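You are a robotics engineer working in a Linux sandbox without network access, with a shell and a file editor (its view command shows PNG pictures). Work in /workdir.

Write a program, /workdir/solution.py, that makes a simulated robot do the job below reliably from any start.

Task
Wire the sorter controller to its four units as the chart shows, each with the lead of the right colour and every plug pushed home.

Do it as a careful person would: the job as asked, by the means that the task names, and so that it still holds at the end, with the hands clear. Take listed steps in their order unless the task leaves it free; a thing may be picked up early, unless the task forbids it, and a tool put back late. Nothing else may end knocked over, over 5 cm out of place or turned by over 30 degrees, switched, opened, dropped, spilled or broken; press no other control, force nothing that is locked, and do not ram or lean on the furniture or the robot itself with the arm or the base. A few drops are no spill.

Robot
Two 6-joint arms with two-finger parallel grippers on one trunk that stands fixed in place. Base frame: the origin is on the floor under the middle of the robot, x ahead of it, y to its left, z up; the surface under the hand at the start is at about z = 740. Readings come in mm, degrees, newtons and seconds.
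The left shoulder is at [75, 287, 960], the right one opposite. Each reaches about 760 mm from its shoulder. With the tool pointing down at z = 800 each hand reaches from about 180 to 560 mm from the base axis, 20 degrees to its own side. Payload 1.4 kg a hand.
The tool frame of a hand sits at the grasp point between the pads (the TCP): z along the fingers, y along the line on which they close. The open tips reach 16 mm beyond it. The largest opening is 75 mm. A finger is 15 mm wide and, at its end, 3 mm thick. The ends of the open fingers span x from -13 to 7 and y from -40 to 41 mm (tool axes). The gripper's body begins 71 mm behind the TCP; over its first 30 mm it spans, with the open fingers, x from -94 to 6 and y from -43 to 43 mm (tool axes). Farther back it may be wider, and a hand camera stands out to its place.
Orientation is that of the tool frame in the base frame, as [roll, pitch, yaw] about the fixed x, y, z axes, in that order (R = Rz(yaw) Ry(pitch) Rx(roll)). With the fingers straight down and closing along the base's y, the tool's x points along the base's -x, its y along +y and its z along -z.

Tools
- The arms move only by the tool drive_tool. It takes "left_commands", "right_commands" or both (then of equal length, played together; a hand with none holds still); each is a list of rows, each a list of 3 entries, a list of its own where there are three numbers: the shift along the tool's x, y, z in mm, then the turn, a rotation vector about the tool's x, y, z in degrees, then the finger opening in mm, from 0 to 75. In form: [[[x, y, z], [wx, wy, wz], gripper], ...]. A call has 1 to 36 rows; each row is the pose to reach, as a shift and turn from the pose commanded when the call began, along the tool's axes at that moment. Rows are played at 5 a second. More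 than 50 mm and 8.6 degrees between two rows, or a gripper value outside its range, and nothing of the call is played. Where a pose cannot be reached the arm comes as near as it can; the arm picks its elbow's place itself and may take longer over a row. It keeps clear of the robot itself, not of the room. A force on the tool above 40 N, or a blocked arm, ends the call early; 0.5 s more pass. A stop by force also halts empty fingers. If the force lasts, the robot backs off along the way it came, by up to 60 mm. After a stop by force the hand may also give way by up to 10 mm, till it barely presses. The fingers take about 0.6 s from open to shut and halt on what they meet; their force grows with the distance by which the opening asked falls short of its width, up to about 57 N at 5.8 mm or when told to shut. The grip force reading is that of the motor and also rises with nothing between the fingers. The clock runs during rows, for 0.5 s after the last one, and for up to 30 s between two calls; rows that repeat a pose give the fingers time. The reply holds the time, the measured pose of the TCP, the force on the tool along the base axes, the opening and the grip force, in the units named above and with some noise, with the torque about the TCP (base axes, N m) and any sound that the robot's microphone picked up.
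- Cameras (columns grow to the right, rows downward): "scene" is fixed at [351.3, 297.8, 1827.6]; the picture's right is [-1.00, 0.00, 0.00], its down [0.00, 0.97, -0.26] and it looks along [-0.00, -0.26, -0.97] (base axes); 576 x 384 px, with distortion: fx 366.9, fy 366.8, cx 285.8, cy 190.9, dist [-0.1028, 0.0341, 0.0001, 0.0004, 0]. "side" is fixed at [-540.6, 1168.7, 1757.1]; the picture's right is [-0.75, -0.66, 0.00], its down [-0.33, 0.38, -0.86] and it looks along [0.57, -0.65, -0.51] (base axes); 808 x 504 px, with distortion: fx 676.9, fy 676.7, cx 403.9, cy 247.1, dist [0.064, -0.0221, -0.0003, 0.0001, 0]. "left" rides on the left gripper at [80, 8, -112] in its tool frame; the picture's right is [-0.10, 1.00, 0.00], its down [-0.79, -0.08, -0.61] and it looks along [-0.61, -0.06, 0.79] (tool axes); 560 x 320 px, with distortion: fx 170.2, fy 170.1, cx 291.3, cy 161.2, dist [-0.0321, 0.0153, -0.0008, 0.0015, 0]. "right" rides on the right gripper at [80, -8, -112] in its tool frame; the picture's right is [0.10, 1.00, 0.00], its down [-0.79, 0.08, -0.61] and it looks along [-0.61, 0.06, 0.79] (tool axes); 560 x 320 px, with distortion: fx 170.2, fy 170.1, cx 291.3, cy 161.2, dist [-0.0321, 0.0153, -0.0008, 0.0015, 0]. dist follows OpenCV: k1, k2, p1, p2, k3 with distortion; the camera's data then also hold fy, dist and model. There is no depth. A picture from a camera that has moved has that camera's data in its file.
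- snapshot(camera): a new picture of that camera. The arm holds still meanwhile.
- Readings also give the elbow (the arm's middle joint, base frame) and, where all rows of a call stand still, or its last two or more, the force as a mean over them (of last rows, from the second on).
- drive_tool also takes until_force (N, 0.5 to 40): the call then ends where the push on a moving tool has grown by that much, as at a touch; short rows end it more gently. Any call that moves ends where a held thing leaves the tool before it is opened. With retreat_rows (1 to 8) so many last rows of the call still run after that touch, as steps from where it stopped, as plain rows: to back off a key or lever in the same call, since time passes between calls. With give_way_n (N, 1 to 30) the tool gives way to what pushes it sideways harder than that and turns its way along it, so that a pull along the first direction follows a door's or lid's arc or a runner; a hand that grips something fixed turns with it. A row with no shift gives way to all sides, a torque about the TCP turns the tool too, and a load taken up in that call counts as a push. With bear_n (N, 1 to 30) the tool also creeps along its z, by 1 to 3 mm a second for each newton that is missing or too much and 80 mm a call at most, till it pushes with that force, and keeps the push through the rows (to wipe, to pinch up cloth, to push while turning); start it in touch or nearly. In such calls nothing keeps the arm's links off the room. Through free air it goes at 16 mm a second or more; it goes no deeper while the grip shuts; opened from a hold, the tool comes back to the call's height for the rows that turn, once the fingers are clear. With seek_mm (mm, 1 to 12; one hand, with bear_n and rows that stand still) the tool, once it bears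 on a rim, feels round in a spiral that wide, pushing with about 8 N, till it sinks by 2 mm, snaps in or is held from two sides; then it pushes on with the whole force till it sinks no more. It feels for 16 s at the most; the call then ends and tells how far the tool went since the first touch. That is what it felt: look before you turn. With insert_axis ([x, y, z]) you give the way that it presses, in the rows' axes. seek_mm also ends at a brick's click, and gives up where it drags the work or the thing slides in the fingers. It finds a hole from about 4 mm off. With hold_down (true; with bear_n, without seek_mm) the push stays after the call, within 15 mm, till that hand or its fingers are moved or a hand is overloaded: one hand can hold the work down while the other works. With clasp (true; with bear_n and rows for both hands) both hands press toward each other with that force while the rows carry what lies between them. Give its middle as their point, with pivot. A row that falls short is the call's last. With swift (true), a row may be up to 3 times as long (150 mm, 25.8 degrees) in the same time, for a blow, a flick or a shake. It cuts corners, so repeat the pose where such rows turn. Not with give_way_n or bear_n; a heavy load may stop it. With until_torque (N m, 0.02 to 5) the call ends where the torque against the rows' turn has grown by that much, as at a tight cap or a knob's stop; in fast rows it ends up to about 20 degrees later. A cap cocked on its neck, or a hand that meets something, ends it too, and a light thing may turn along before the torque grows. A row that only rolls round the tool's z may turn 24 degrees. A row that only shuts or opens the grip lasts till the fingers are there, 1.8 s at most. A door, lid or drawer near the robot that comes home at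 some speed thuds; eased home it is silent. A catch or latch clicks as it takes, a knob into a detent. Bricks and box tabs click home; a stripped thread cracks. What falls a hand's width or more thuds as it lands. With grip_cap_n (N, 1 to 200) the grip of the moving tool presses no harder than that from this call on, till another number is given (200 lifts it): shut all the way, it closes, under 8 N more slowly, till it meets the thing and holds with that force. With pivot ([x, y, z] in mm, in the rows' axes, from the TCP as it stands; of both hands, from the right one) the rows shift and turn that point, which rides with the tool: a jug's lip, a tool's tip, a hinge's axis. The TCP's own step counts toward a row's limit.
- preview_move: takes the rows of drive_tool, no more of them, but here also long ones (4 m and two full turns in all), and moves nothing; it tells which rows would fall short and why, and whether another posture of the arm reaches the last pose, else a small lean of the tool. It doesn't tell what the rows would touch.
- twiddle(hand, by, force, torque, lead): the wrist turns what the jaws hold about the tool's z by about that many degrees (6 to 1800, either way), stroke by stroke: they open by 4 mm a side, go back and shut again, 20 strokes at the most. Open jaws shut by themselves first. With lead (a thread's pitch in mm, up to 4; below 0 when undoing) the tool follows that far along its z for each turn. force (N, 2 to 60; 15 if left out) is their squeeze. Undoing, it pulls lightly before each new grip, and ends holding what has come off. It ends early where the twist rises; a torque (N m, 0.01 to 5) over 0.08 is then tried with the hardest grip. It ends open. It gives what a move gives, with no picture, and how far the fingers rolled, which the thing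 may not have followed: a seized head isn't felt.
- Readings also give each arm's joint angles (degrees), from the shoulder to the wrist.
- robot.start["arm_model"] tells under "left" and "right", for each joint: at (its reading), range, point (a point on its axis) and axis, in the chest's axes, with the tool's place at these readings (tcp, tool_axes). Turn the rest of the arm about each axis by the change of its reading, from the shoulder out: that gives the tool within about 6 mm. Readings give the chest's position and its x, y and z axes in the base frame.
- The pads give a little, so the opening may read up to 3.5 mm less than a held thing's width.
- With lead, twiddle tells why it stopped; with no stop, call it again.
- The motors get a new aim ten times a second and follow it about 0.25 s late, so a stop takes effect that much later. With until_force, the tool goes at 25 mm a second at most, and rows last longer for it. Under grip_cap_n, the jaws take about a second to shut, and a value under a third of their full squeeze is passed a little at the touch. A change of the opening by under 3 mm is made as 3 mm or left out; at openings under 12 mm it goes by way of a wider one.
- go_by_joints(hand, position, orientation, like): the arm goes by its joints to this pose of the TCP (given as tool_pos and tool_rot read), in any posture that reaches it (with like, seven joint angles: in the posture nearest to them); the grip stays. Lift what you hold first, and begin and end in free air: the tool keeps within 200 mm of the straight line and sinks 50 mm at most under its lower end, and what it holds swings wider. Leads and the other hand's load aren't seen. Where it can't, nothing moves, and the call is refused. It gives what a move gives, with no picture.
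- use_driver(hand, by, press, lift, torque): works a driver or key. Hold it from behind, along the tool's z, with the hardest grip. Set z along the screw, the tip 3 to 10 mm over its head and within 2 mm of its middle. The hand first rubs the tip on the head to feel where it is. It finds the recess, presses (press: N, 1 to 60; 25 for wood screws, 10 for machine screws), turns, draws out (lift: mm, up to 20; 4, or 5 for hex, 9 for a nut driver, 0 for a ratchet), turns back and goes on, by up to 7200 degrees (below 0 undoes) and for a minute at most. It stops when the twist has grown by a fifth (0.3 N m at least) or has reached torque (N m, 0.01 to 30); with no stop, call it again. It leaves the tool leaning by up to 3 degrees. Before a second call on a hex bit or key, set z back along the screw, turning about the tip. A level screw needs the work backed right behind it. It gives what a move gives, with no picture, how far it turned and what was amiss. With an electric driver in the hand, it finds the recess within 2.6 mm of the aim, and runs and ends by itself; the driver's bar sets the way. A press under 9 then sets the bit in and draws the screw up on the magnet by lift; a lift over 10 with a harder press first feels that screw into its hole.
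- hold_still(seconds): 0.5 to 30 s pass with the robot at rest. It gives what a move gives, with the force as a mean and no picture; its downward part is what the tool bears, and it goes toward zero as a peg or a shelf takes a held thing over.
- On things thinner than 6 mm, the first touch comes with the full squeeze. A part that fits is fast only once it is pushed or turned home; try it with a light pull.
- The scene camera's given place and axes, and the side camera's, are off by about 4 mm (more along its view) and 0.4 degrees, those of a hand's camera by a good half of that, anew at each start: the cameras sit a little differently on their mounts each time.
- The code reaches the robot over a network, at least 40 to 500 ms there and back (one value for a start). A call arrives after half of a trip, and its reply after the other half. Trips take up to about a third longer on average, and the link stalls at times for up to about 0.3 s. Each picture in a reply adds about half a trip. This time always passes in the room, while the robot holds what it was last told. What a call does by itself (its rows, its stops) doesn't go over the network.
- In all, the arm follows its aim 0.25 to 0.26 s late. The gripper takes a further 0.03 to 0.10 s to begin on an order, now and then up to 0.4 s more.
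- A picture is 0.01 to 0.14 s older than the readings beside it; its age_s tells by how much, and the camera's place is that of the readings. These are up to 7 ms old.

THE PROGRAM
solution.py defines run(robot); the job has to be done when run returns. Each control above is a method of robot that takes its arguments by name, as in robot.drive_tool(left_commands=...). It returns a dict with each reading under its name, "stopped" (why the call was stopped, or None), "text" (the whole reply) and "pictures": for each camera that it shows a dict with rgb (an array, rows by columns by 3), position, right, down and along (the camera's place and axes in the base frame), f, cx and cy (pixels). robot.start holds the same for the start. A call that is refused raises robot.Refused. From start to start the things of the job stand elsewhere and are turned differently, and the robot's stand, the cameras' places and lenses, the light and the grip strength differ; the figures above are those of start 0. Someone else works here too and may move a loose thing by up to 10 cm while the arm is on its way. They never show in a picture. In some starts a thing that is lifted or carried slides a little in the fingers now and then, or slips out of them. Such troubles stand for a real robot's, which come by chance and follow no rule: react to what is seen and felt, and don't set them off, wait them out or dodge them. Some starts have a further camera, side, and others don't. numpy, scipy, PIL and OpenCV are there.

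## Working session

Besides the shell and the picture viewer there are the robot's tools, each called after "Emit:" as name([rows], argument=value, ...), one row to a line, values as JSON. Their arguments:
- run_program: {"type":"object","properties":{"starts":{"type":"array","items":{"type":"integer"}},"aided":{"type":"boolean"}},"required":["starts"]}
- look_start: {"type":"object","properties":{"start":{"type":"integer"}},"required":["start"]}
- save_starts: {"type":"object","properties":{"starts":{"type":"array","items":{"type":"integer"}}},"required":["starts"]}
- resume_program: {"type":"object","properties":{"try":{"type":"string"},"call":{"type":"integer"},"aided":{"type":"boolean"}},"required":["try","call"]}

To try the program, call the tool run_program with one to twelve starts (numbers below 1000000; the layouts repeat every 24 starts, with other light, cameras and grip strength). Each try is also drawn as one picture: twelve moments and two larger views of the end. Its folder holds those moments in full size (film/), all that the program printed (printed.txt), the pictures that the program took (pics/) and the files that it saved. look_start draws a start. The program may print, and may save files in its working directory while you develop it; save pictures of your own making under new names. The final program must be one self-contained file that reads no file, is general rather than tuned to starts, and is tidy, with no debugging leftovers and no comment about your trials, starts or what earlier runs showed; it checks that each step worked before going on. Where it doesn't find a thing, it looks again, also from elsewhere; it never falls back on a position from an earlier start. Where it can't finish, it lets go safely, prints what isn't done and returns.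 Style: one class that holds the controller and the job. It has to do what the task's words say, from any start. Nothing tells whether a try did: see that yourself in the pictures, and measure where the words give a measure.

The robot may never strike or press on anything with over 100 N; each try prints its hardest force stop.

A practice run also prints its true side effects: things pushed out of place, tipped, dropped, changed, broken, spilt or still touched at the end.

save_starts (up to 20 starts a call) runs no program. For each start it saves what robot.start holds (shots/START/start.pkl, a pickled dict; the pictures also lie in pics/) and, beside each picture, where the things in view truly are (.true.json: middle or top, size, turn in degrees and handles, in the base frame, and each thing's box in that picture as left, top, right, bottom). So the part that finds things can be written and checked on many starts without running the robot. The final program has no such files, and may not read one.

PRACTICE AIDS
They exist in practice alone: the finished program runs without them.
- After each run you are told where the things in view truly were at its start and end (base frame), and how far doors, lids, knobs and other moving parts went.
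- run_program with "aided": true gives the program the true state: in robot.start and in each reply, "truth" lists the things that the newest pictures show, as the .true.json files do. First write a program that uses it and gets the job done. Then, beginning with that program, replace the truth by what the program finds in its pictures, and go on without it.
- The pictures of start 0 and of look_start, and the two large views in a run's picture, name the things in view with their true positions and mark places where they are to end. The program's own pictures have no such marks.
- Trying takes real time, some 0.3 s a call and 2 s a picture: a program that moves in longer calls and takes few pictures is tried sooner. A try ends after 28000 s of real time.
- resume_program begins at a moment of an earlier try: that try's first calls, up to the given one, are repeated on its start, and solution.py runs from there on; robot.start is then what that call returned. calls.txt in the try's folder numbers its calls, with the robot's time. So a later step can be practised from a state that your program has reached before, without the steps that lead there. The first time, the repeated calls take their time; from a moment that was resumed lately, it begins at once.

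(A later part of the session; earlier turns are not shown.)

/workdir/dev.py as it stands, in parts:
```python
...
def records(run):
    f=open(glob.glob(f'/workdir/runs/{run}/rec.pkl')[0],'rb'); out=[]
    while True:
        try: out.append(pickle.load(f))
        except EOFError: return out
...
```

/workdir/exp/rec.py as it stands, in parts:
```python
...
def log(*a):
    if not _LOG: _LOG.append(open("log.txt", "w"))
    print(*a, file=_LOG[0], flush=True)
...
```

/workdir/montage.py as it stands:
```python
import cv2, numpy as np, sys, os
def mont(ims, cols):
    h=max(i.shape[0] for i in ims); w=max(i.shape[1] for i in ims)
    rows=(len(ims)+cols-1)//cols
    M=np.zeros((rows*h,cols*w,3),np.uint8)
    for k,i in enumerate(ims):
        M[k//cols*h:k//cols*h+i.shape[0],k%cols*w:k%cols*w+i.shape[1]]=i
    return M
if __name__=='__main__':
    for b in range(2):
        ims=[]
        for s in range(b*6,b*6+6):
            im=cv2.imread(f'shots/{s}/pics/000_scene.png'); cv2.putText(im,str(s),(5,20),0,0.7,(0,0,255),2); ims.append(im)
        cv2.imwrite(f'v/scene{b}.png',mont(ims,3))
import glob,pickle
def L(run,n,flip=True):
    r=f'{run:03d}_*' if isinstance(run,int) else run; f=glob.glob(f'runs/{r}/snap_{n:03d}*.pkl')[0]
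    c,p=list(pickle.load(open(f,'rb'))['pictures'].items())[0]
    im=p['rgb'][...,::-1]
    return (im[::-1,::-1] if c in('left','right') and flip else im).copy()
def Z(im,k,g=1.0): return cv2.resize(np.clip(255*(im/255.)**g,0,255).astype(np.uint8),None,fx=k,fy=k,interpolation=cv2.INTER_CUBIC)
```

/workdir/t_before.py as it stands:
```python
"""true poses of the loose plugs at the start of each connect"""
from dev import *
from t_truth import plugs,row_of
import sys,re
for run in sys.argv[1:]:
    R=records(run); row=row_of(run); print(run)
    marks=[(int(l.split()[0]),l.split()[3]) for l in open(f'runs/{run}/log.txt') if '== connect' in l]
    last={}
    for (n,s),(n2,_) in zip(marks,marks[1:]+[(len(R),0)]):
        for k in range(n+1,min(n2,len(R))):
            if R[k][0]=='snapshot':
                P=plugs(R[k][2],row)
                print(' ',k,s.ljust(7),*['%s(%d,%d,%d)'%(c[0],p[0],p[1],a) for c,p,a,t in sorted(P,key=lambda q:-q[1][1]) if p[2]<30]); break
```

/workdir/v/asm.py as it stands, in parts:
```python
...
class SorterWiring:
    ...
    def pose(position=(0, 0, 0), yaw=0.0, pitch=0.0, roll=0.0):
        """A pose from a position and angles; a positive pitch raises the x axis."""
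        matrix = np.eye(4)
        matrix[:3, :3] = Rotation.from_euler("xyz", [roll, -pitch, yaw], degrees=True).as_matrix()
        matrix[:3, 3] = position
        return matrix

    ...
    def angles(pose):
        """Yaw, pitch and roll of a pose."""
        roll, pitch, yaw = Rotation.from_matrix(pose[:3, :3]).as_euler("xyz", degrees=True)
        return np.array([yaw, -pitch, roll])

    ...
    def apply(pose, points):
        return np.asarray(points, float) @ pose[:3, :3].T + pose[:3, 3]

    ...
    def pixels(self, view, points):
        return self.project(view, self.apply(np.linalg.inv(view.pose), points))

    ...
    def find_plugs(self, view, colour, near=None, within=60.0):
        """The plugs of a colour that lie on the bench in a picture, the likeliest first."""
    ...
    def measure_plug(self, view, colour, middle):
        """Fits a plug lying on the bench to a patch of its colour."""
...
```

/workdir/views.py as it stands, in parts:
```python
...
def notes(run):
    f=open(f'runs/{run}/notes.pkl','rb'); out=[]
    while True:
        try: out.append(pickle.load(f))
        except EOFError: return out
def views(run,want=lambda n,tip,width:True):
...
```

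```bash
cd /workdir; cat > sm.py <<'E'
"""short account of runs"""
import sys,re,glob
for pat in sys.argv[1:]:
  for f in sorted(glob.glob(f'runs/{pat}/log.txt')):
    out=[]
    for l in open(f):
        w=l.split()
        if '==' in l: out.append(f"\n {w[0]} {' '.join(w[2:-1]).replace('connect ','')}:")
        elif w[0]=='END' or 'Traceback' in l or 'Error' in l: out.append('\n'+l.strip())
        elif len(w)<2: pass
        elif w[1]=='pick':
            d=eval(l[l.index('{'):l.index('}')+1]); out.append(d['hand'][0]+(str([d[k] for k in('tilt','slant','opening','aside','roll')]).replace(' ','') if (d['tilt'],d['slant'],d['opening'],d['roll'])!=(38,1,34,0) else '')+('X' if float(w[-1])>.08 else ''))
        elif w[1]=='shut': out.append('w'+w[2])
        elif w[1]=='grip':
            p=float(re.findall(r'\[([^\]]*)\]',l)[1].split()[1])
            if abs(p)>4: out.append('pitch%d'%p)
        elif w[1]=='feel': out.append('f')
        elif w[1]=='push': out.append('p'+w[2]+('!' if 'snap' in l else ''))
        elif w[1]=='STOP': out.append('STOP('+' '.join(w[2:])[:28]+')')
        elif w[1]=='heard' and 'snap' not in l: out.append('HEARD('+' '.join(w[2:])[:24]+')')
        elif w[1] in('haul','no'): out.append(' '.join(w[1:4]))
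        elif w[1]=='pinch': out.append('pinch'+w[2])
        elif w[1]=='put': out.append('put'+','.join(w[3:5]).replace('.0',''))
        elif w[1]=='seat' and (float(w[3])>1.6 or float(w[4])<.6 or float(w[5])<.5): out.append('seat'+','.join(w[2:6]))
    t=' '.join(out); t=re.sub(r'\n (\d+) (\w+): (\w)(\S*) w1[345]\.\d f( p2\d)* p(\d+)! (?=\n)',r'\1\2\4 ok, ',t)
    print(f.split('/')[1],t)
E
python3 sm.py '016*'
```

```text
016_start12 13COUNTER ok, 
 37 BELT: r w14.9 f f p22! 
 62 GATES: l w14.9 f f p22! 
 86 SENSOR: l w15.1 f f f p22! 
 115 shift A: l w15.1 put[-45,105 133A ok, 
 157 shift D: r[38,1,26,2,0] w14.9 put[-45,-105 
 178 B: l[38,0,34,0,0] w14.9 f f p22! 202C ok, 228DX ok, 
END 422.0 [] Counter() Counter({'A': 1, 'D': 1, 'COUNTER': 0, 'BELT': 0, 'GATES': 0, 'SENSOR': 0, 'B': 0, 'C': 0})
016_start20 
 13 COUNTER: r w14.8 f p22 p26 STOP(stopped in row 9 (right hand) p30 seatCOUNTER,2.2,0.78,1.00 
 39 BELT: r w15.0 f p22! seatCOUNTER,2.2,0.88,1.00 63GATES ok, 
 86 SENSOR: l w15.1 f f p22 f f p22 p26! 
 114 A: l[38,1,30,2,0] w15.2 f f p22 f f p22 f f p22! 149C ok, 176D[31,0,30,2,-12] ok, 
 205 B: r w14.8 f p22 p26! seatCOUNTER,1.9,0.82,1.00 
 236 push again COUNTER: w14.8 p24! 
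END 441.1 [] Counter({'COUNTER': 2}) Counter({'COUNTER': 0, 'BELT': 0, 'GATES': 0, 'SENSOR': 0, 'A': 0, 'C': 0, 'D': 0, 'B': 0})
016_start3 
 13 shift A: r[12,0,34,0,0] w15.1 put[-45,-125 
 29 COUNTER: r[31,0,34,0,0] w15.0 f f p22 STOP(stopped in row 9 (right hand) p26! 55BELT[38,0,34,0,0] ok, 79GATES ok, 
 102 SENSOR: l[38,0,34,0,0] w15.1 f f p22! 
 132 shift D: haul left 25 pinch3.6 145B[38,1,30,0,0] ok, 
 212 shift A: l 229C ok, 
 257 shift A: no haul [0.3 
 260 D: l[31,0,34,0,-12] w15.0 put[-45,135 280D ok, 
 306 A: 
 306 unplug D: w15.0 HEARD(pop) put[-45,-135 seatD,-3.2,0.12,0.00 322D[38,1,30,0,0] ok, 
 345 A: 
 345 unplug C: w14.8 seatC,2.4,0.84,1.00 seatC,2.0,0.66,1.00 
 363 push again C: w15.1 p24 p30 
END 801.0 ['A'] Counter({'A': 7, 'C': 2, 'D': 1}) Counter({'A': 4, 'D': 2, 'COUNTER': 0, 'BELT': 0, 'GATES': 0, 'SENSOR': 0, 'B': 0, 'C': 0})
016_start5 
 13 C: no haul [0.5 
 15 C: no haul [0.5 
 17 C: no haul [0.6 
 19 C: no haul [0.5 21BELT ok, 45COUNTER ok, 
 69 C: haul right 7 pinch3.1 81GATES ok, 104SENSOR ok, 
 132 shift D: haul left 15 pinch3.5 
 144 A: l w15.2 f f f p22! 170D[38,1,30,2,0]X ok, 193B ok, 216C ok, 
END 487.7 [] Counter({'C': 5}) Counter({'C': 5, 'D': 2, 'BELT': 0, 'COUNTER': 0, 'GATES': 0, 'SENSOR': 0, 'A': 0, 'B': 0})
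016_start7 
 13 COUNTER: r w14.8 f p22 STOP(stopped in row 10 (right han) p26! 38BELT[31,0,34,0,0] ok, 62GATES ok, 
 89 SENSOR: l w15.1 pitch5 f p22 STOP(stopped in row 9 (left hand)) p26 seatSENSOR,1.5,0.53,1.00 
 116 push again SENSOR: w15.1 p24! 
 132 shift A: l[38,1,34,0,12] w15.1 put[-45,-125 STOP(stopped in row 7 (left hand)) 
 153 A: l[38,1,30,0,0] w15.1 pitch-5 f f p22 f p22! seatA,0.4,0.51,1.00 
 179 shift D: haul left 9 pinch3.2 
 191 B: haul right 3 pinch3.6 HEARD(pop) STOP(out of reach) STOP(out of reach) seatCOUNTER,2.2,0.27,0.69 seatSENSOR,-0.1,0.54,1.00 
 216 D: rX 
 224 C: 
 224 unplug BELT: w15.1 HEARD(pop) put[-45,-215 seatBELT,6.6,0.06,0.00 
 240 shift C: r w14.8 put[-45,-135 
 256 BELT: r w14.8 f p22! seatCOUNTER,2.3,0.26,0.71 
 279 C: r w15.1 f f p22! 305D ok, 
 328 B: 
 328 unplug D: w14.8 HEARD(pop) put[-45,-125 seatD,7.7,0.16,0.00 
 344 B: 
 344 unplug C: w15.1 seatC,1.7,0.81,1.00 
 357 B: 
 357 unplug C: w14.8 seatC,3.7,0.95,1.00 
 368 push again C: w15.1 p24 p30 
 383 shift B: 
 383 unplug C: w14.8 seatC,2.3,0.87,1.00 
 396 shift B: 
 396 unplug C: w15.1 seatC,2.9,0.86,1.00 
 407 push again C: w15.1 p24 p30 
 422 D: haul left 12 pinch3.2 
 439 D: 
 439 unplug C: w14.8 seatC,2.0,0.88,1.00 
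 452 D: 
 452 unplug C: w14.8 seatC,5.2,0.61,1.00 
 463 push again C: w14.8 p24 p30 
 478 D: 
 478 unplug C: w14.8 
 491 B: 
 491 unplug C: w14.8 seatC,2.8,0.88,1.00 
 504 D: 
 504 unplug C: w15.1 HEARD(pop) seatC,2.7,0.31,0.22 
 519 D: haul left 17 pinch3.2 
 534 B: no haul [0.6 seatGATES,3.0,0.76,1.00 seatSENSOR,0.1,0.59,1.00 seatCOUNTER,2.4,0.27,0.69 
 541 push again GATES: w14.8 p24 STOP(stopped in row 9 (left hand)) p30 seatSENSOR,0.2,0.57,1.00 seatCOUNTER,2.3,0.22,0.70 
END 1086.3 ['B', 'C', 'D'] Counter({'D': 7, 'C': 7, 'B': 7, 'SENSOR': 2, 'GATES': 2}) Counter({'D': 4, 'B': 4, 'A': 1, 'C': 1, 'COUNTER': 0, 'BELT': 0, 'GATES': 0, 'SENSOR': 0})
016_start9 
 14 shift B: l[12,0,34,0,0] w15.0 put[-45,135 
 30 shift C: l[12,0,34,0,0] w15.0 put[-45,-125 STOP(out of reach) STOP(out of reach) 
 47 COUNTER: r w15.2 f f p22 f p22 p26! 
 74 BELT: r w15.0 STOP(out of reach) STOP(out of reach) STOP(out of reach) STOP(out of reach) f STOP(out of reach) STOP(out of reach) STOP(out of reach) STOP(out of reach) f STOP(out of reach) put[-45,-185 STOP(out of reach) STOP(out of reach) STOP(out of reach) STOP(out of reach) STOP(out of reach) 107GATES ok, 130SENSOR ok, 157BELT ok, 
 183 shift A: l w15.0 put[-45,-125 
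 201 shift D: haul left 14 pinch2.6 
 214 shift B: rX w15.2 put[-45,135 236C ok, 
 375 D: r w14.7 f f f p22! 
 401 B: haul right 5 pinch3.1 415B ok, 
END 888.8 ['A'] Counter({'A': 9, 'BELT': 1, 'B': 1}) Counter({'B': 3, 'D': 2, 'C': 1, 'A': 1, 'COUNTER': 0, 'BELT': 0, 'GATES': 0, 'SENSOR': 0})
```

```bash
cd /workdir; sed -i "s/if '== connect' in l/if '== connect' in l or '== shift' in l/" t_before.py; python3 - <<'E'
import re
s=open('/workdir/t_before.py').read()
s=s.replace("for k in range(n+1,min(n2,len(R))):","for k in range(n,0,-1):").replace("'%s(%d,%d,%d)'%(c[0],p[0],p[1],a)","'%s(%d,%d,%d)'%(c[0],p[0],p[1],a)")
open('/workdir/t_before.py','w').write(s)
E
python3 t_before.py 016_start3 016_start9 016_start5 016_start7 | cut -c1-170; grep -E "^(12[6-9]|13[0-3]) " runs/016_start3/log.txt | cut -c1-220;  grep -E "^(1[0-9]) " runs/016_start5/log.txt | cut -c1-220
```

```text
016_start3
  13 A       y(-126,414,12) r(-50,399,-3) r(-63,110,-2) y(-42,33,12) w(-181,-15,23) b(-58,-35,-15) b(-134,-315,-15) w(-128,-401,7)
  29 COUNTER y(-126,414,12) r(-50,399,-3) r(-63,110,-2) y(-42,33,12) b(-58,-35,-15) w(-56,-134,-29) b(-134,-315,-15) w(-128,-403,12)
  55 BELT    y(-126,414,12) r(-50,399,-3) r(-63,110,-2) y(-42,33,12) b(-58,-35,-16) w(-56,-134,-30) w(-128,-403,12)
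  79 GATES   y(-126,414,12) r(-50,399,-3) r(-63,110,-2) y(-42,33,12) b(-58,-35,-16) w(-69,-126,-83)
  102 SENSOR  y(-126,415,16) r(-50,78,61) y(-43,33,17) b(-58,-35,-16) w(-69,-126,-83)
  132 D       r(-52,45,71) y(-37,20,41) b(-58,-35,-16) w(-69,-126,-83)
  145 B       r(-31,168,75) y(-35,17,39) b(-58,-35,-15) w(-69,-126,-83)
  212 A       r(-31,168,75) b(-69,-31,-9) w(-86,-85,-82)
  229 C       r(-31,168,75) b(-67,-22,-5) w(-83,-97,-81)
  257 A       r(-31,168,75) w(-55,-87,-120)
  260 D       r(-31,168,75) w(-55,-87,-120)
  280 D       r(-48,150,39) w(-55,-87,-120)
  306 A       w(-47,-87,-112)
  322 D       w(-46,-87,-112) r(-52,-103,-15)
  345 A       w(-46,-87,-113)
016_start9
  14 B       y(-84,413,-11) r(-58,371,10) r(-9,85,10) y(-159,29,-12) b(-163,-9,8) w(-45,-11,5) b(-121,-296,8) w(-11,-399,5)
  30 C       y(-86,413,-22) r(-58,371,10) y(-56,141,23) r(-9,85,10) b(-163,-9,8) w(-45,-11,5) b(-121,-296,8) w(-11,-399,5)
  47 COUNTER y(-86,413,-22) r(-58,371,10) y(-56,141,23) r(-9,85,10) w(-45,-11,5) b(-48,-130,-22) b(-102,-343,25) w(-11,-399,5)
  74 BELT    y(-86,413,-22) r(-58,371,10) y(-56,141,23) r(-9,85,10) w(-45,-11,5) b(-19,-62,-37) w(-11,-399,4)
  100 GATES   y(-86,413,-22) r(-58,371,10) y(-56,141,23) r(-9,85,10) w(-46,-14,-53) b(-19,-62,-37)
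  129 SENSOR  y(-85,413,-20) y(-81,93,19) r(-11,88,67) w(-46,-14,-53) b(-18,-58,-34) w(-74,-194,31)
  153 BELT    y(-88,90,43) r(-11,88,67) w(-46,-14,-53) b(-18,-58,-34) w(-74,-194,31)
  181 A       y(-89,90,44) r(-12,87,68) w(-46,-15,-52) b(-15,-45,-26)
  200 D       y(-90,87,46) r(-8,31,71) b(-19,-47,-26) w(-82,-122,-66)
  213 B       y(-157,167,69) r(-90,75,49) b(-30,-23,-11) w(-84,-119,-66)
  232 C       y(-43,137,1) r(-98,59,50) b(-30,-23,-11) w(-84,-119,-66)
  374 D       y(-65,130,53) r(-98,59,50) w(-77,-110,-67)
  399 B       y(-8,94,84) w(-77,-110,-67)
  409 B       y(-8,94,84) w(-77,-110,-67)
016_start5
  13 C       y(63,408,-13) r(-108,378,18) r(-11,98,14) y(-27,37,-7) w(-128,-2,3) b(76,-130,-9) w(-124,-391,-2) b(38,-417,-8)
  15 C       y(63,408,-13) r(-108,378,18) r(-11,98,14) y(-27,37,-7) w(-128,-2,3) b(76,-130,-9) w(-124,-391,-2) b(38,-417,-8)
  17 C       y(63,408,-13) r(-108,378,18) r(-11,98,14) y(-27,37,-7) w(-128,-2,3) b(76,-130,-9) w(-124,-391,-2) b(38,-417,-8)
  19 C       y(63,408,-13) r(-108,378,18) r(-11,98,14) y(-27,37,-7) w(-128,-2,3) b(76,-130,-9) w(-124,-391,-2) b(38,-417,-8)
  21 BELT    y(63,408,-13) r(-108,378,18) r(-11,98,14) y(-27,37,-7) w(-128,-2,3) b(76,-130,-9) w(-124,-391,-2) b(38,-417,-8)
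  45 COUNTER y(63,408,-13) r(-108,378,18) r(-11,98,14) y(-27,37,-7) w(-162,-15,-40) b(76,-130,-9) b(38,-417,-8)
  69 C       y(63,408,-13) r(-108,378,18) r(-11,98,14) y(-27,37,-7) w(-162,-15,-40) b(42,-135,-32)
  81 GATES   y(63,408,-13) r(-108,378,18) r(-11,98,14) y(-27,37,-7) b(-69,-6,6) w(-162,-15,-40)
  104 SENSOR  y(63,408,-11) r(-10,102,83) y(-22,10,-21) b(-69,-6,6) w(-162,-15,-40)
  132 D       r(-12,80,92) y(-13,0,13) w(-162,-15,-40) b(-69,-21,-5)
  144 A       r(-58,31,54) y(-14,5,20) w(-162,-15,-40) b(-67,-24,-6)
  170 D       r(-58,31,54) y(-14,5,20) b(-67,-24,-6)
  193 B       y(-25,3,30) b(-90,-52,-15)
  216 C       b(-90,-51,-15)
016_start7
  13 COUNTER y(20,409,-9) r(-83,390,11) r(-28,105,11) y(-43,24,-9) w(-62,-23,-10) b(-45,-105,16) b(33,-384,16) w(-128,-408,-10)
  38 BELT    y(20,409,-9) r(-83,390,11) r(-28,105,11) y(-43,24,-9) w(-62,-23,-10) b(-34,-55,-30) w(-128,-408,-10)
  62 GATES   y(20,409,-9) r(-83,390,11) r(-28,105,11) y(-43,24,-9) w(-65,-24,-60) b(-34,-55,-30)
  89 SENSOR  y(20,409,-9) r(-25,103,74) y(-42,24,-8) w(-66,-23,-62) b(-34,-55,-30)
  132 A       r(-28,99,78) y(-34,27,34) w(-65,-27,-62) b(-34,-55,-30)
  153 A       r(-22,53,72) y(-12,19,46) w(-55,-14,-51) b(-36,-55,-27)
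  179 D       r(-40,14,49) y(-43,-16,30) b(-36,-54,-27)
  191 B       r(-64,-10,55) y(-42,-80,12) b(-53,-120,-60)
  216 D       y(-99,133,101) b(-58,79,-47) r(-129,50,94) b(-25,-159,4)
  224 C       y(-99,133,101) b(-58,79,-47) r(-129,50,94) b(-25,-159,4)
  240 C       y(-99,133,101) b(-58,79,-47) r(-129,50,94) b(-25,-159,4) w(-44,-215,2)
  256 BELT    y(-102,129,107) b(-70,78,-78) r(-130,50,94) b(-49,-137,2) w(-44,-215,2)
  279 C       y(-103,129,107) b(-70,79,-78) r(-130,50,94) b(-49,-137,2)
  305 D       b(-45,173,-83) y(-98,127,101) r(-144,65,109)
  328 B       b(-42,187,-76) y(-25,-70,3)
  344 B       b(-42,187,-76) y(-32,-65,2) r(-34,-82,11)
  357 B       b(-37,191,-73) y(-32,-65,2) r(-34,-82,11)
  383 B       b(-35,194,-70) y(-32,-65,2) r(-34,-82,11)
  396 B       b(-33,196,-70) y(-32,-65,2) r(-34,-82,11)
  422 D       b(-31,197,-67) y(-32,-65,2) r(-34,-82,11)
  439 D       b(-31,197,-67) y(-68,-17,26) r(-73,-39,20)
  452 D       b(-29,197,-66) y(-68,-17,26) r(-73,-39,20)
  478 D       b(-30,198,-67) y(-68,-17,26) r(-73,-39,20)
  491 B       b(-28,198,-65) y(-68,-17,26) r(-73,-39,20)
  504 D       b(-28,198,-66) y(-68,-17,26) r(-73,-39,20)
  519 D       b(-28,199,-68) y(-68,-17,26) b(-17,-24,1) r(-73,-39,20)
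  534 B       b(-28,199,-68) y(-79,-7,31) b(-16,-11,11) r(-87,-33,17)
128    seat SENSOR 0.7 0.82 1.00 row 0.83
130 view left [-139.9 -31.8 112.0] 0.90 w*1.8(-69,-127,-82,0) y*2.1(-37,20,41,0) b*2.1(-57,-35,-15,0) r*2.1(-51,46,69,0)
132 view left [-133.1 48.4 111.8] 0.90 w*1.9(-69,-128,-84,0) y*2.0(-37,21,43,0) b*2.2(-57,-36,-17,0) r*2.1(-51,46,73,0)
132 == shift D 262.5
132 haul left 25 [-155.8 70.8 -90.0 1.0] [90.0 -25.0 180.0]
11 view right [-170.0 -361.7 111.7] 0.97 w*1.6(-123,-391,0,0) w1.6(-127,0,4,0) y2.1(-26,39,-3,0) y1.5(62,409,-10,0) b1.6(36,-417,-12,0) b1.6(74,-130,-7,0) r2.0(-9,97,11,1) r1.9(-109,378,15,0)
13 view right [-45.3 -128.6 112.7] 0.95 w1.6(-127,0,4,0) w1.6(-123,-391,0,0) y*2.1(-26,38,-6,0) y1.5(62,409,-10,0) b*1.9(74,-131,-6,-1) b1.6(36,-417,-12,0) r2.0(-9,97,11,1) r1.9(-109,378,15,0)
13 == connect C 27.8
13 no haul [0.5 0.7 0.9 0.9 1.0 0.8 0.8 0.8 0.8 0.8 1.0 1.0 1.0 1.0 1.0 1.0 1.0 1.0 1.0 1.0 1.0 1.0 1.0 1.0 0.8 0.6]
15 view right [-46.2 -128.8 109.6] 0.94 w1.6(-127,0,4,0) w1.6(-123,-391,0,0) y*2.1(-27,38,-3,0) y1.5(62,409,-10,0) b*1.9(74,-130,-4,0) b1.6(36,-417,-12,0) r2.0(-9,97,11,1) r1.9(-109,378,15,0)
15 == connect C 32.9
15 no haul [0.5 0.7 0.9 0.9 1.0 0.9 0.8 0.8 0.8 0.9 0.9 1.0 1.0 1.0 1.0 1.0 1.0 1.0 1.0 1.0 1.0 1.0 1.0 1.0 0.8 0.6]
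17 view right [-46.0 -130.6 110.6] 0.95 w1.6(-127,0,4,0) w1.6(-123,-391,0,0) y*2.0(-27,39,-1,0) y1.5(62,409,-10,0) b*1.9(74,-130,-5,0) b1.6(36,-417,-12,0) r2.0(-9,97,11,1) r1.9(-109,378,15,0)
17 == connect C 38.3
17 no haul [0.6 0.7 0.9 1.0 1.0 0.9 0.8 0.8 0.8 0.9 1.0 1.0 1.0 1.0 1.0 1.0 1.0 1.0 1.0 1.0 1.0 1.0 1.0 1.0 0.8 0.6]
19 view right [-44.3 -131.3 112.8] 0.94 w1.6(-127,0,4,0) w1.6(-123,-391,0,0) y*2.1(-27,37,-7,0) y1.5(62,409,-10,0) b*1.8(74,-131,-6,0) b1.6(36,-417,-12,0) r2.0(-9,97,11,1) r1.9(-109,378,15,0)
19 == connect C 43.5
19 no haul [0.5 0.7 0.9 1.0 1.0 0.9 0.8 0.8 0.8 0.8 0.9 1.0 1.0 1.0 1.0 1.0 1.0 1.0 1.0 1.0 1.0 1.0 1.0 1.0 0.8 0.6]
```

```bash
cd /workdir; python3 - <<'E'
from dev import *
R=records('016_start9')
for n,(name,kw,o) in enumerate(R[:110]):
    if not isinstance(o,str) and 'out of reach' in o.get('text',''):
        print(n,name,[k[0] for k in kw if 'comm' in k],[k for k in o if 'reach' in k][:2],o['left_tool_pos'],o['right_tool_pos'],[round(x) for x in o['right_joint angles']]) if n<50 or n in(82,83,84,85,86,87,88,89) else None
E
grep -E "^(4[0-6]|8[0-9]) " runs/016_start9/log.txt | cut -c1-150; grep -E "^(25[0-9]|26[0-2]) " runs/016_start9/log.txt | cut -c1-150; python3 t_cmd.py 016_start7 348 356 | cut -c1-200
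```

```text
44 drive_tool ['l'] ['left hand out of reach, approached as far as the arm can'] [420.3, -109.4, 810.9] [330.0, -479.6, 971.7] [-34, 1, 0, 106, 53, 81, -32]
45 drive_tool ['l'] ['left hand out of reach, approached as far as the arm can'] [419.0, -107.2, 819.2] [330.0, -479.7, 971.7] [-34, 1, 0, 106, 53, 81, -32]
84 drive_tool ['r'] ['right hand out of reach, approached as far as the arm can'] [421.4, -108.6, 826.9] [388.6, -190.5, 829.3] [24, 7, 0, 143, -9, 106, 19]
86 drive_tool ['r'] ['right hand out of reach, approached as far as the arm can'] [421.4, -108.6, 826.9] [388.7, -190.4, 829.4] [24, 7, 0, 143, -9, 106, 19]
88 drive_tool ['r'] ['right hand out of reach, approached as far as the arm can'] [421.7, -108.4, 827.0] [389.1, -190.0, 829.4] [24, 7, 0, 143, -9, 106, 19]
89 drive_tool ['r'] ['right hand out of reach, approached as far as the arm can'] [421.8, -108.3, 827.0] [389.0, -190.1, 829.4] [24, 7, 0, 143, -9, 106, 19]
44    STOP out of reach
45    STOP out of reach
81    miss [0.4 0.5 0.9] [-2.0, 0.3, 1.2]
82    shut 15.0 56.9
83    grip [-0.1 0.0 -0.2] [0.0 -0.8 -0.1] 0.83 tip [-21.7 -0.4 -6.4] row 0.81
83    suits [9.3 31.4 94.6]
84    STOP out of reach
85    grip [-0.1 0.0 0.6] [0.1 0.9 0.0] 0.70 tip [-21.7 -0.6 -6.7] row 0.83
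85    suits [8.6 31.1 93.9]
86    STOP out of reach
88    STOP out of reach
88    trim [-29.5 -9.7 19.9]
89    STOP out of reach
89    feel 0 [-55.8 -15.8 33.3] [-55.9 -15.9 33.3]
252    trim [-0.1 -0.2 0.4]
253    feel 0 [1.2 0.4 -0.7] [4.3 2.8 0.3]
254    heard snap
254    push 22 [16.1 -0.1 0.3] {'snap'}
259    seat C 0.1 0.84 1.00 row 0.80
262 view left [-166.8 -111.8 107.4] 0.90 w1.6(-76,-110,-66,0) y2.2(-64,131,52,0) r*2.1(-95,60,49,0)
348 r 5 [-3.1 -1.6 2.6] [-0.4 0.2 -0.4] [-1.4 -1.3 0.1] stops so far: 2
350 r 3 [-1.9 -0.3 3.3] [-0.2 -0.0 -0.1] [-1.0 -0.5 2.1] stops so far: 2
351 r 9 [36.3 5.1 8.0] [4.1 -5.7 -2.3] [14.0 3.6 -1.3] stops so far: 2
352 r 3 [8.3 2.1 -1.6] [0.3 -1.8 -0.3] [3.4 2.0 -2.0] stops so far: 2
353 r 8 [-2.2 -0.9 -7.6] [-0.6 0.5 -0.2] [0.0 0.2 -0.8] stops so far: 2
354 r 4 [-0.7 -0.3 2.2] [-0.0 -0.8 -0.3] [-1.2 -0.5 0.0] stops so far: 2
356 r 4 [-0.2 -0.3 -3.0] [-0.3 0.6 0.3] [1.4 0.8 -0.5] stops so far: 2
```

```bash
cd /workdir; grep -E "^(26[2-9]|27[0-9]) " runs/016_start9/log.txt | cut -c1-120; python3 - <<'E'
from views import *
R=records('016_start9'); print([R[n][2]['left_joint angles'] for n in(43,44,45)])
ims=[]
for J,v in views('016_start9',lambda n,tip,w:n in(262,264,266)):
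    G=[G for c,G in v.truth if c=='white' and G[2,3]<20][0]
    u=np.int32(J.pixels(v,S.apply(G,[(-14,0,0)]))[0]); y0,x0=np.clip(u[1]-45,0,230),np.clip(u[0]-60,0,440)
    for im in(v.rgb[...,::-1]**.8,np.dstack([v.colours['white']]*3)):
        ims.append(cv2.resize(np.uint8(255*im[y0:y0+90,x0:x0+120])[::-1,::-1],None,fx=4,fy=4,interpolation=cv2.INTER_CUBIC))
    p=J.measure_plug(v,'white',S.apply(G,(-14,0,0))); print(v.n,p.score,p.pose[:3,3],S.angles(p.pose),G[:3,3],S.angles(G),len(J.find_plugs(v,'white')))
cv2.imwrite('v/a.png',mont(ims[::2]+ims[1::2],3))
E
```

```text
262 view left [-166.8 -111.8 107.4] 0.90 w1.6(-76,-110,-66,0) y2.2(-64,131,52,0) r*2.1(-95,60,49,0)
265 view right [-173.8 -128.1 111.8] 0.80 w1.3(-76,-110,-66,0) y2.2(-64,131,52,0) r*2.1(-97,58,47,0)
267 view right [-64.8 -127.7 114.5] 0.83 w*2.0(-77,-111,-75,0) y2.2(-64,131,52,0) r2.1(-97,58,47,0)
270 view left [-167.4 -114.2 107.2] 0.89 w1.7(-77,-111,-75,0) y2.2(-64,131,52,0) r*2.1(-96,60,48,0)
272 view left [-177.0 -1.9 105.5] 0.87 w*1.9(-75,-112,-72,0) y*2.2(-64,130,51,0) r*2.1(-96,59,48,0)
274 view left [-163.0 -116.1 107.7] 0.89 w1.6(-75,-112,-72,0) y2.2(-64,130,51,0) r*2.1(-96,60,48,0)
276 view left [-67.5 -1.0 104.7] 0.86 w*2.0(-78,-111,-75,0) y*2.3(-65,130,51,0) r2.1(-96,60,48,0)
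278 view left [-169.9 -115.1 109.1] 0.90 w1.7(-78,-111,-75,0) y2.3(-65,130,51,0) r*2.1(-96,60,50,0)
[[49.7, 79.5, 0.0, 24.6, 64.1, 104.5, 47.8], [49.7, 75.9, 0.0, 20.8, 71.9, 104.5, 47.8], [49.7, 75.3, 0.0, 20.1, 73.5, 104.5, 47.7]]Traceback (most recent call last):
  File "<stdin>", line 4, in <module>
  File "/workdir/views.py", line 17, in views
    P,T,agree,placed,seated=looks[n][:5]; h=kw['camera']
                                            ~~^^^^^^^^^^
KeyError: 'camera'
```

View /workdir/v/a.png

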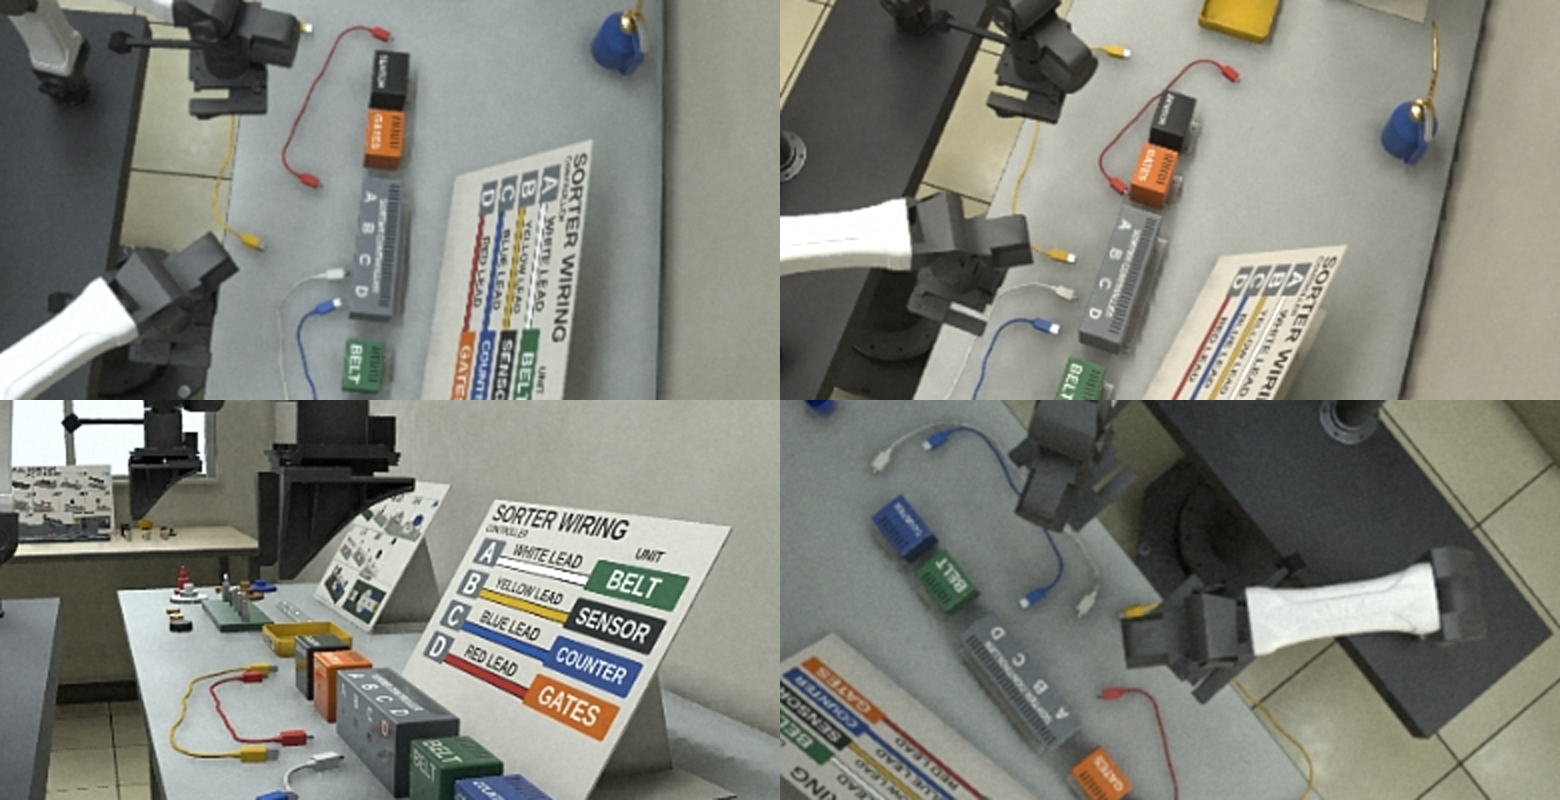

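```bash
cd /workdir; grep -h REFUSED runs/016*/log.txt | cut -c1-200; sed -i 's/        except EOFError: return out$/        except EOFError: return [r for r in out if not isinstance(r[2],str)]/' dev.py; python3 - <<'E'
from views import *
ims=[]
for J,v in views('016_start9',lambda n,tip,w:n in(262,265,267)):
    G=[G for c,G in v.truth if c=='white' and G[2,3]<20][0]
    u=np.int32(J.pixels(v,S.apply(G,[(-14,0,0)]))[0]); y0,x0=np.clip(u[1]-45,0,230),np.clip(u[0]-60,0,440)
    for im in(v.rgb[...,::-1]**.8,np.dstack([v.colours['white']]*3)):
        ims.append(cv2.resize(np.uint8(255*im[y0:y0+90,x0:x0+120])[::-1,::-1],None,fx=3,fy=3,interpolation=cv2.INTER_CUBIC))
    p=J.measure_plug(v,'white',S.apply(G,(-14,0,0))); print(v.n,p.score,p.pose[:3,3],S.angles(p.pose),G[:3,3],S.angles(G),len(J.find_plugs(v,'white')))
cv2.imwrite('v/a.png',mont(ims[::2]+ims[1::2],3))
E
```

```text
REFUSED go_by_joints it found no way there; nothing moved
262 0.940906018110422 [ -72.93 -109.05    7.  ] [-64.  -0.   0.] [ -77.56 -110.7     7.13] [-67. -12.   0.] 0
265 0.7728700208613141 [-78.49 -92.61   7.  ] [-11.  -0.   0.] [ -77.56 -110.7     7.13] [-67. -12.   0.] 0
267 2.039482889426382 [ -77.46 -110.98    7.  ] [-75.  -0.   0.] [ -77.56 -110.7     7.13] [-67. -12.   0.] 1
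```

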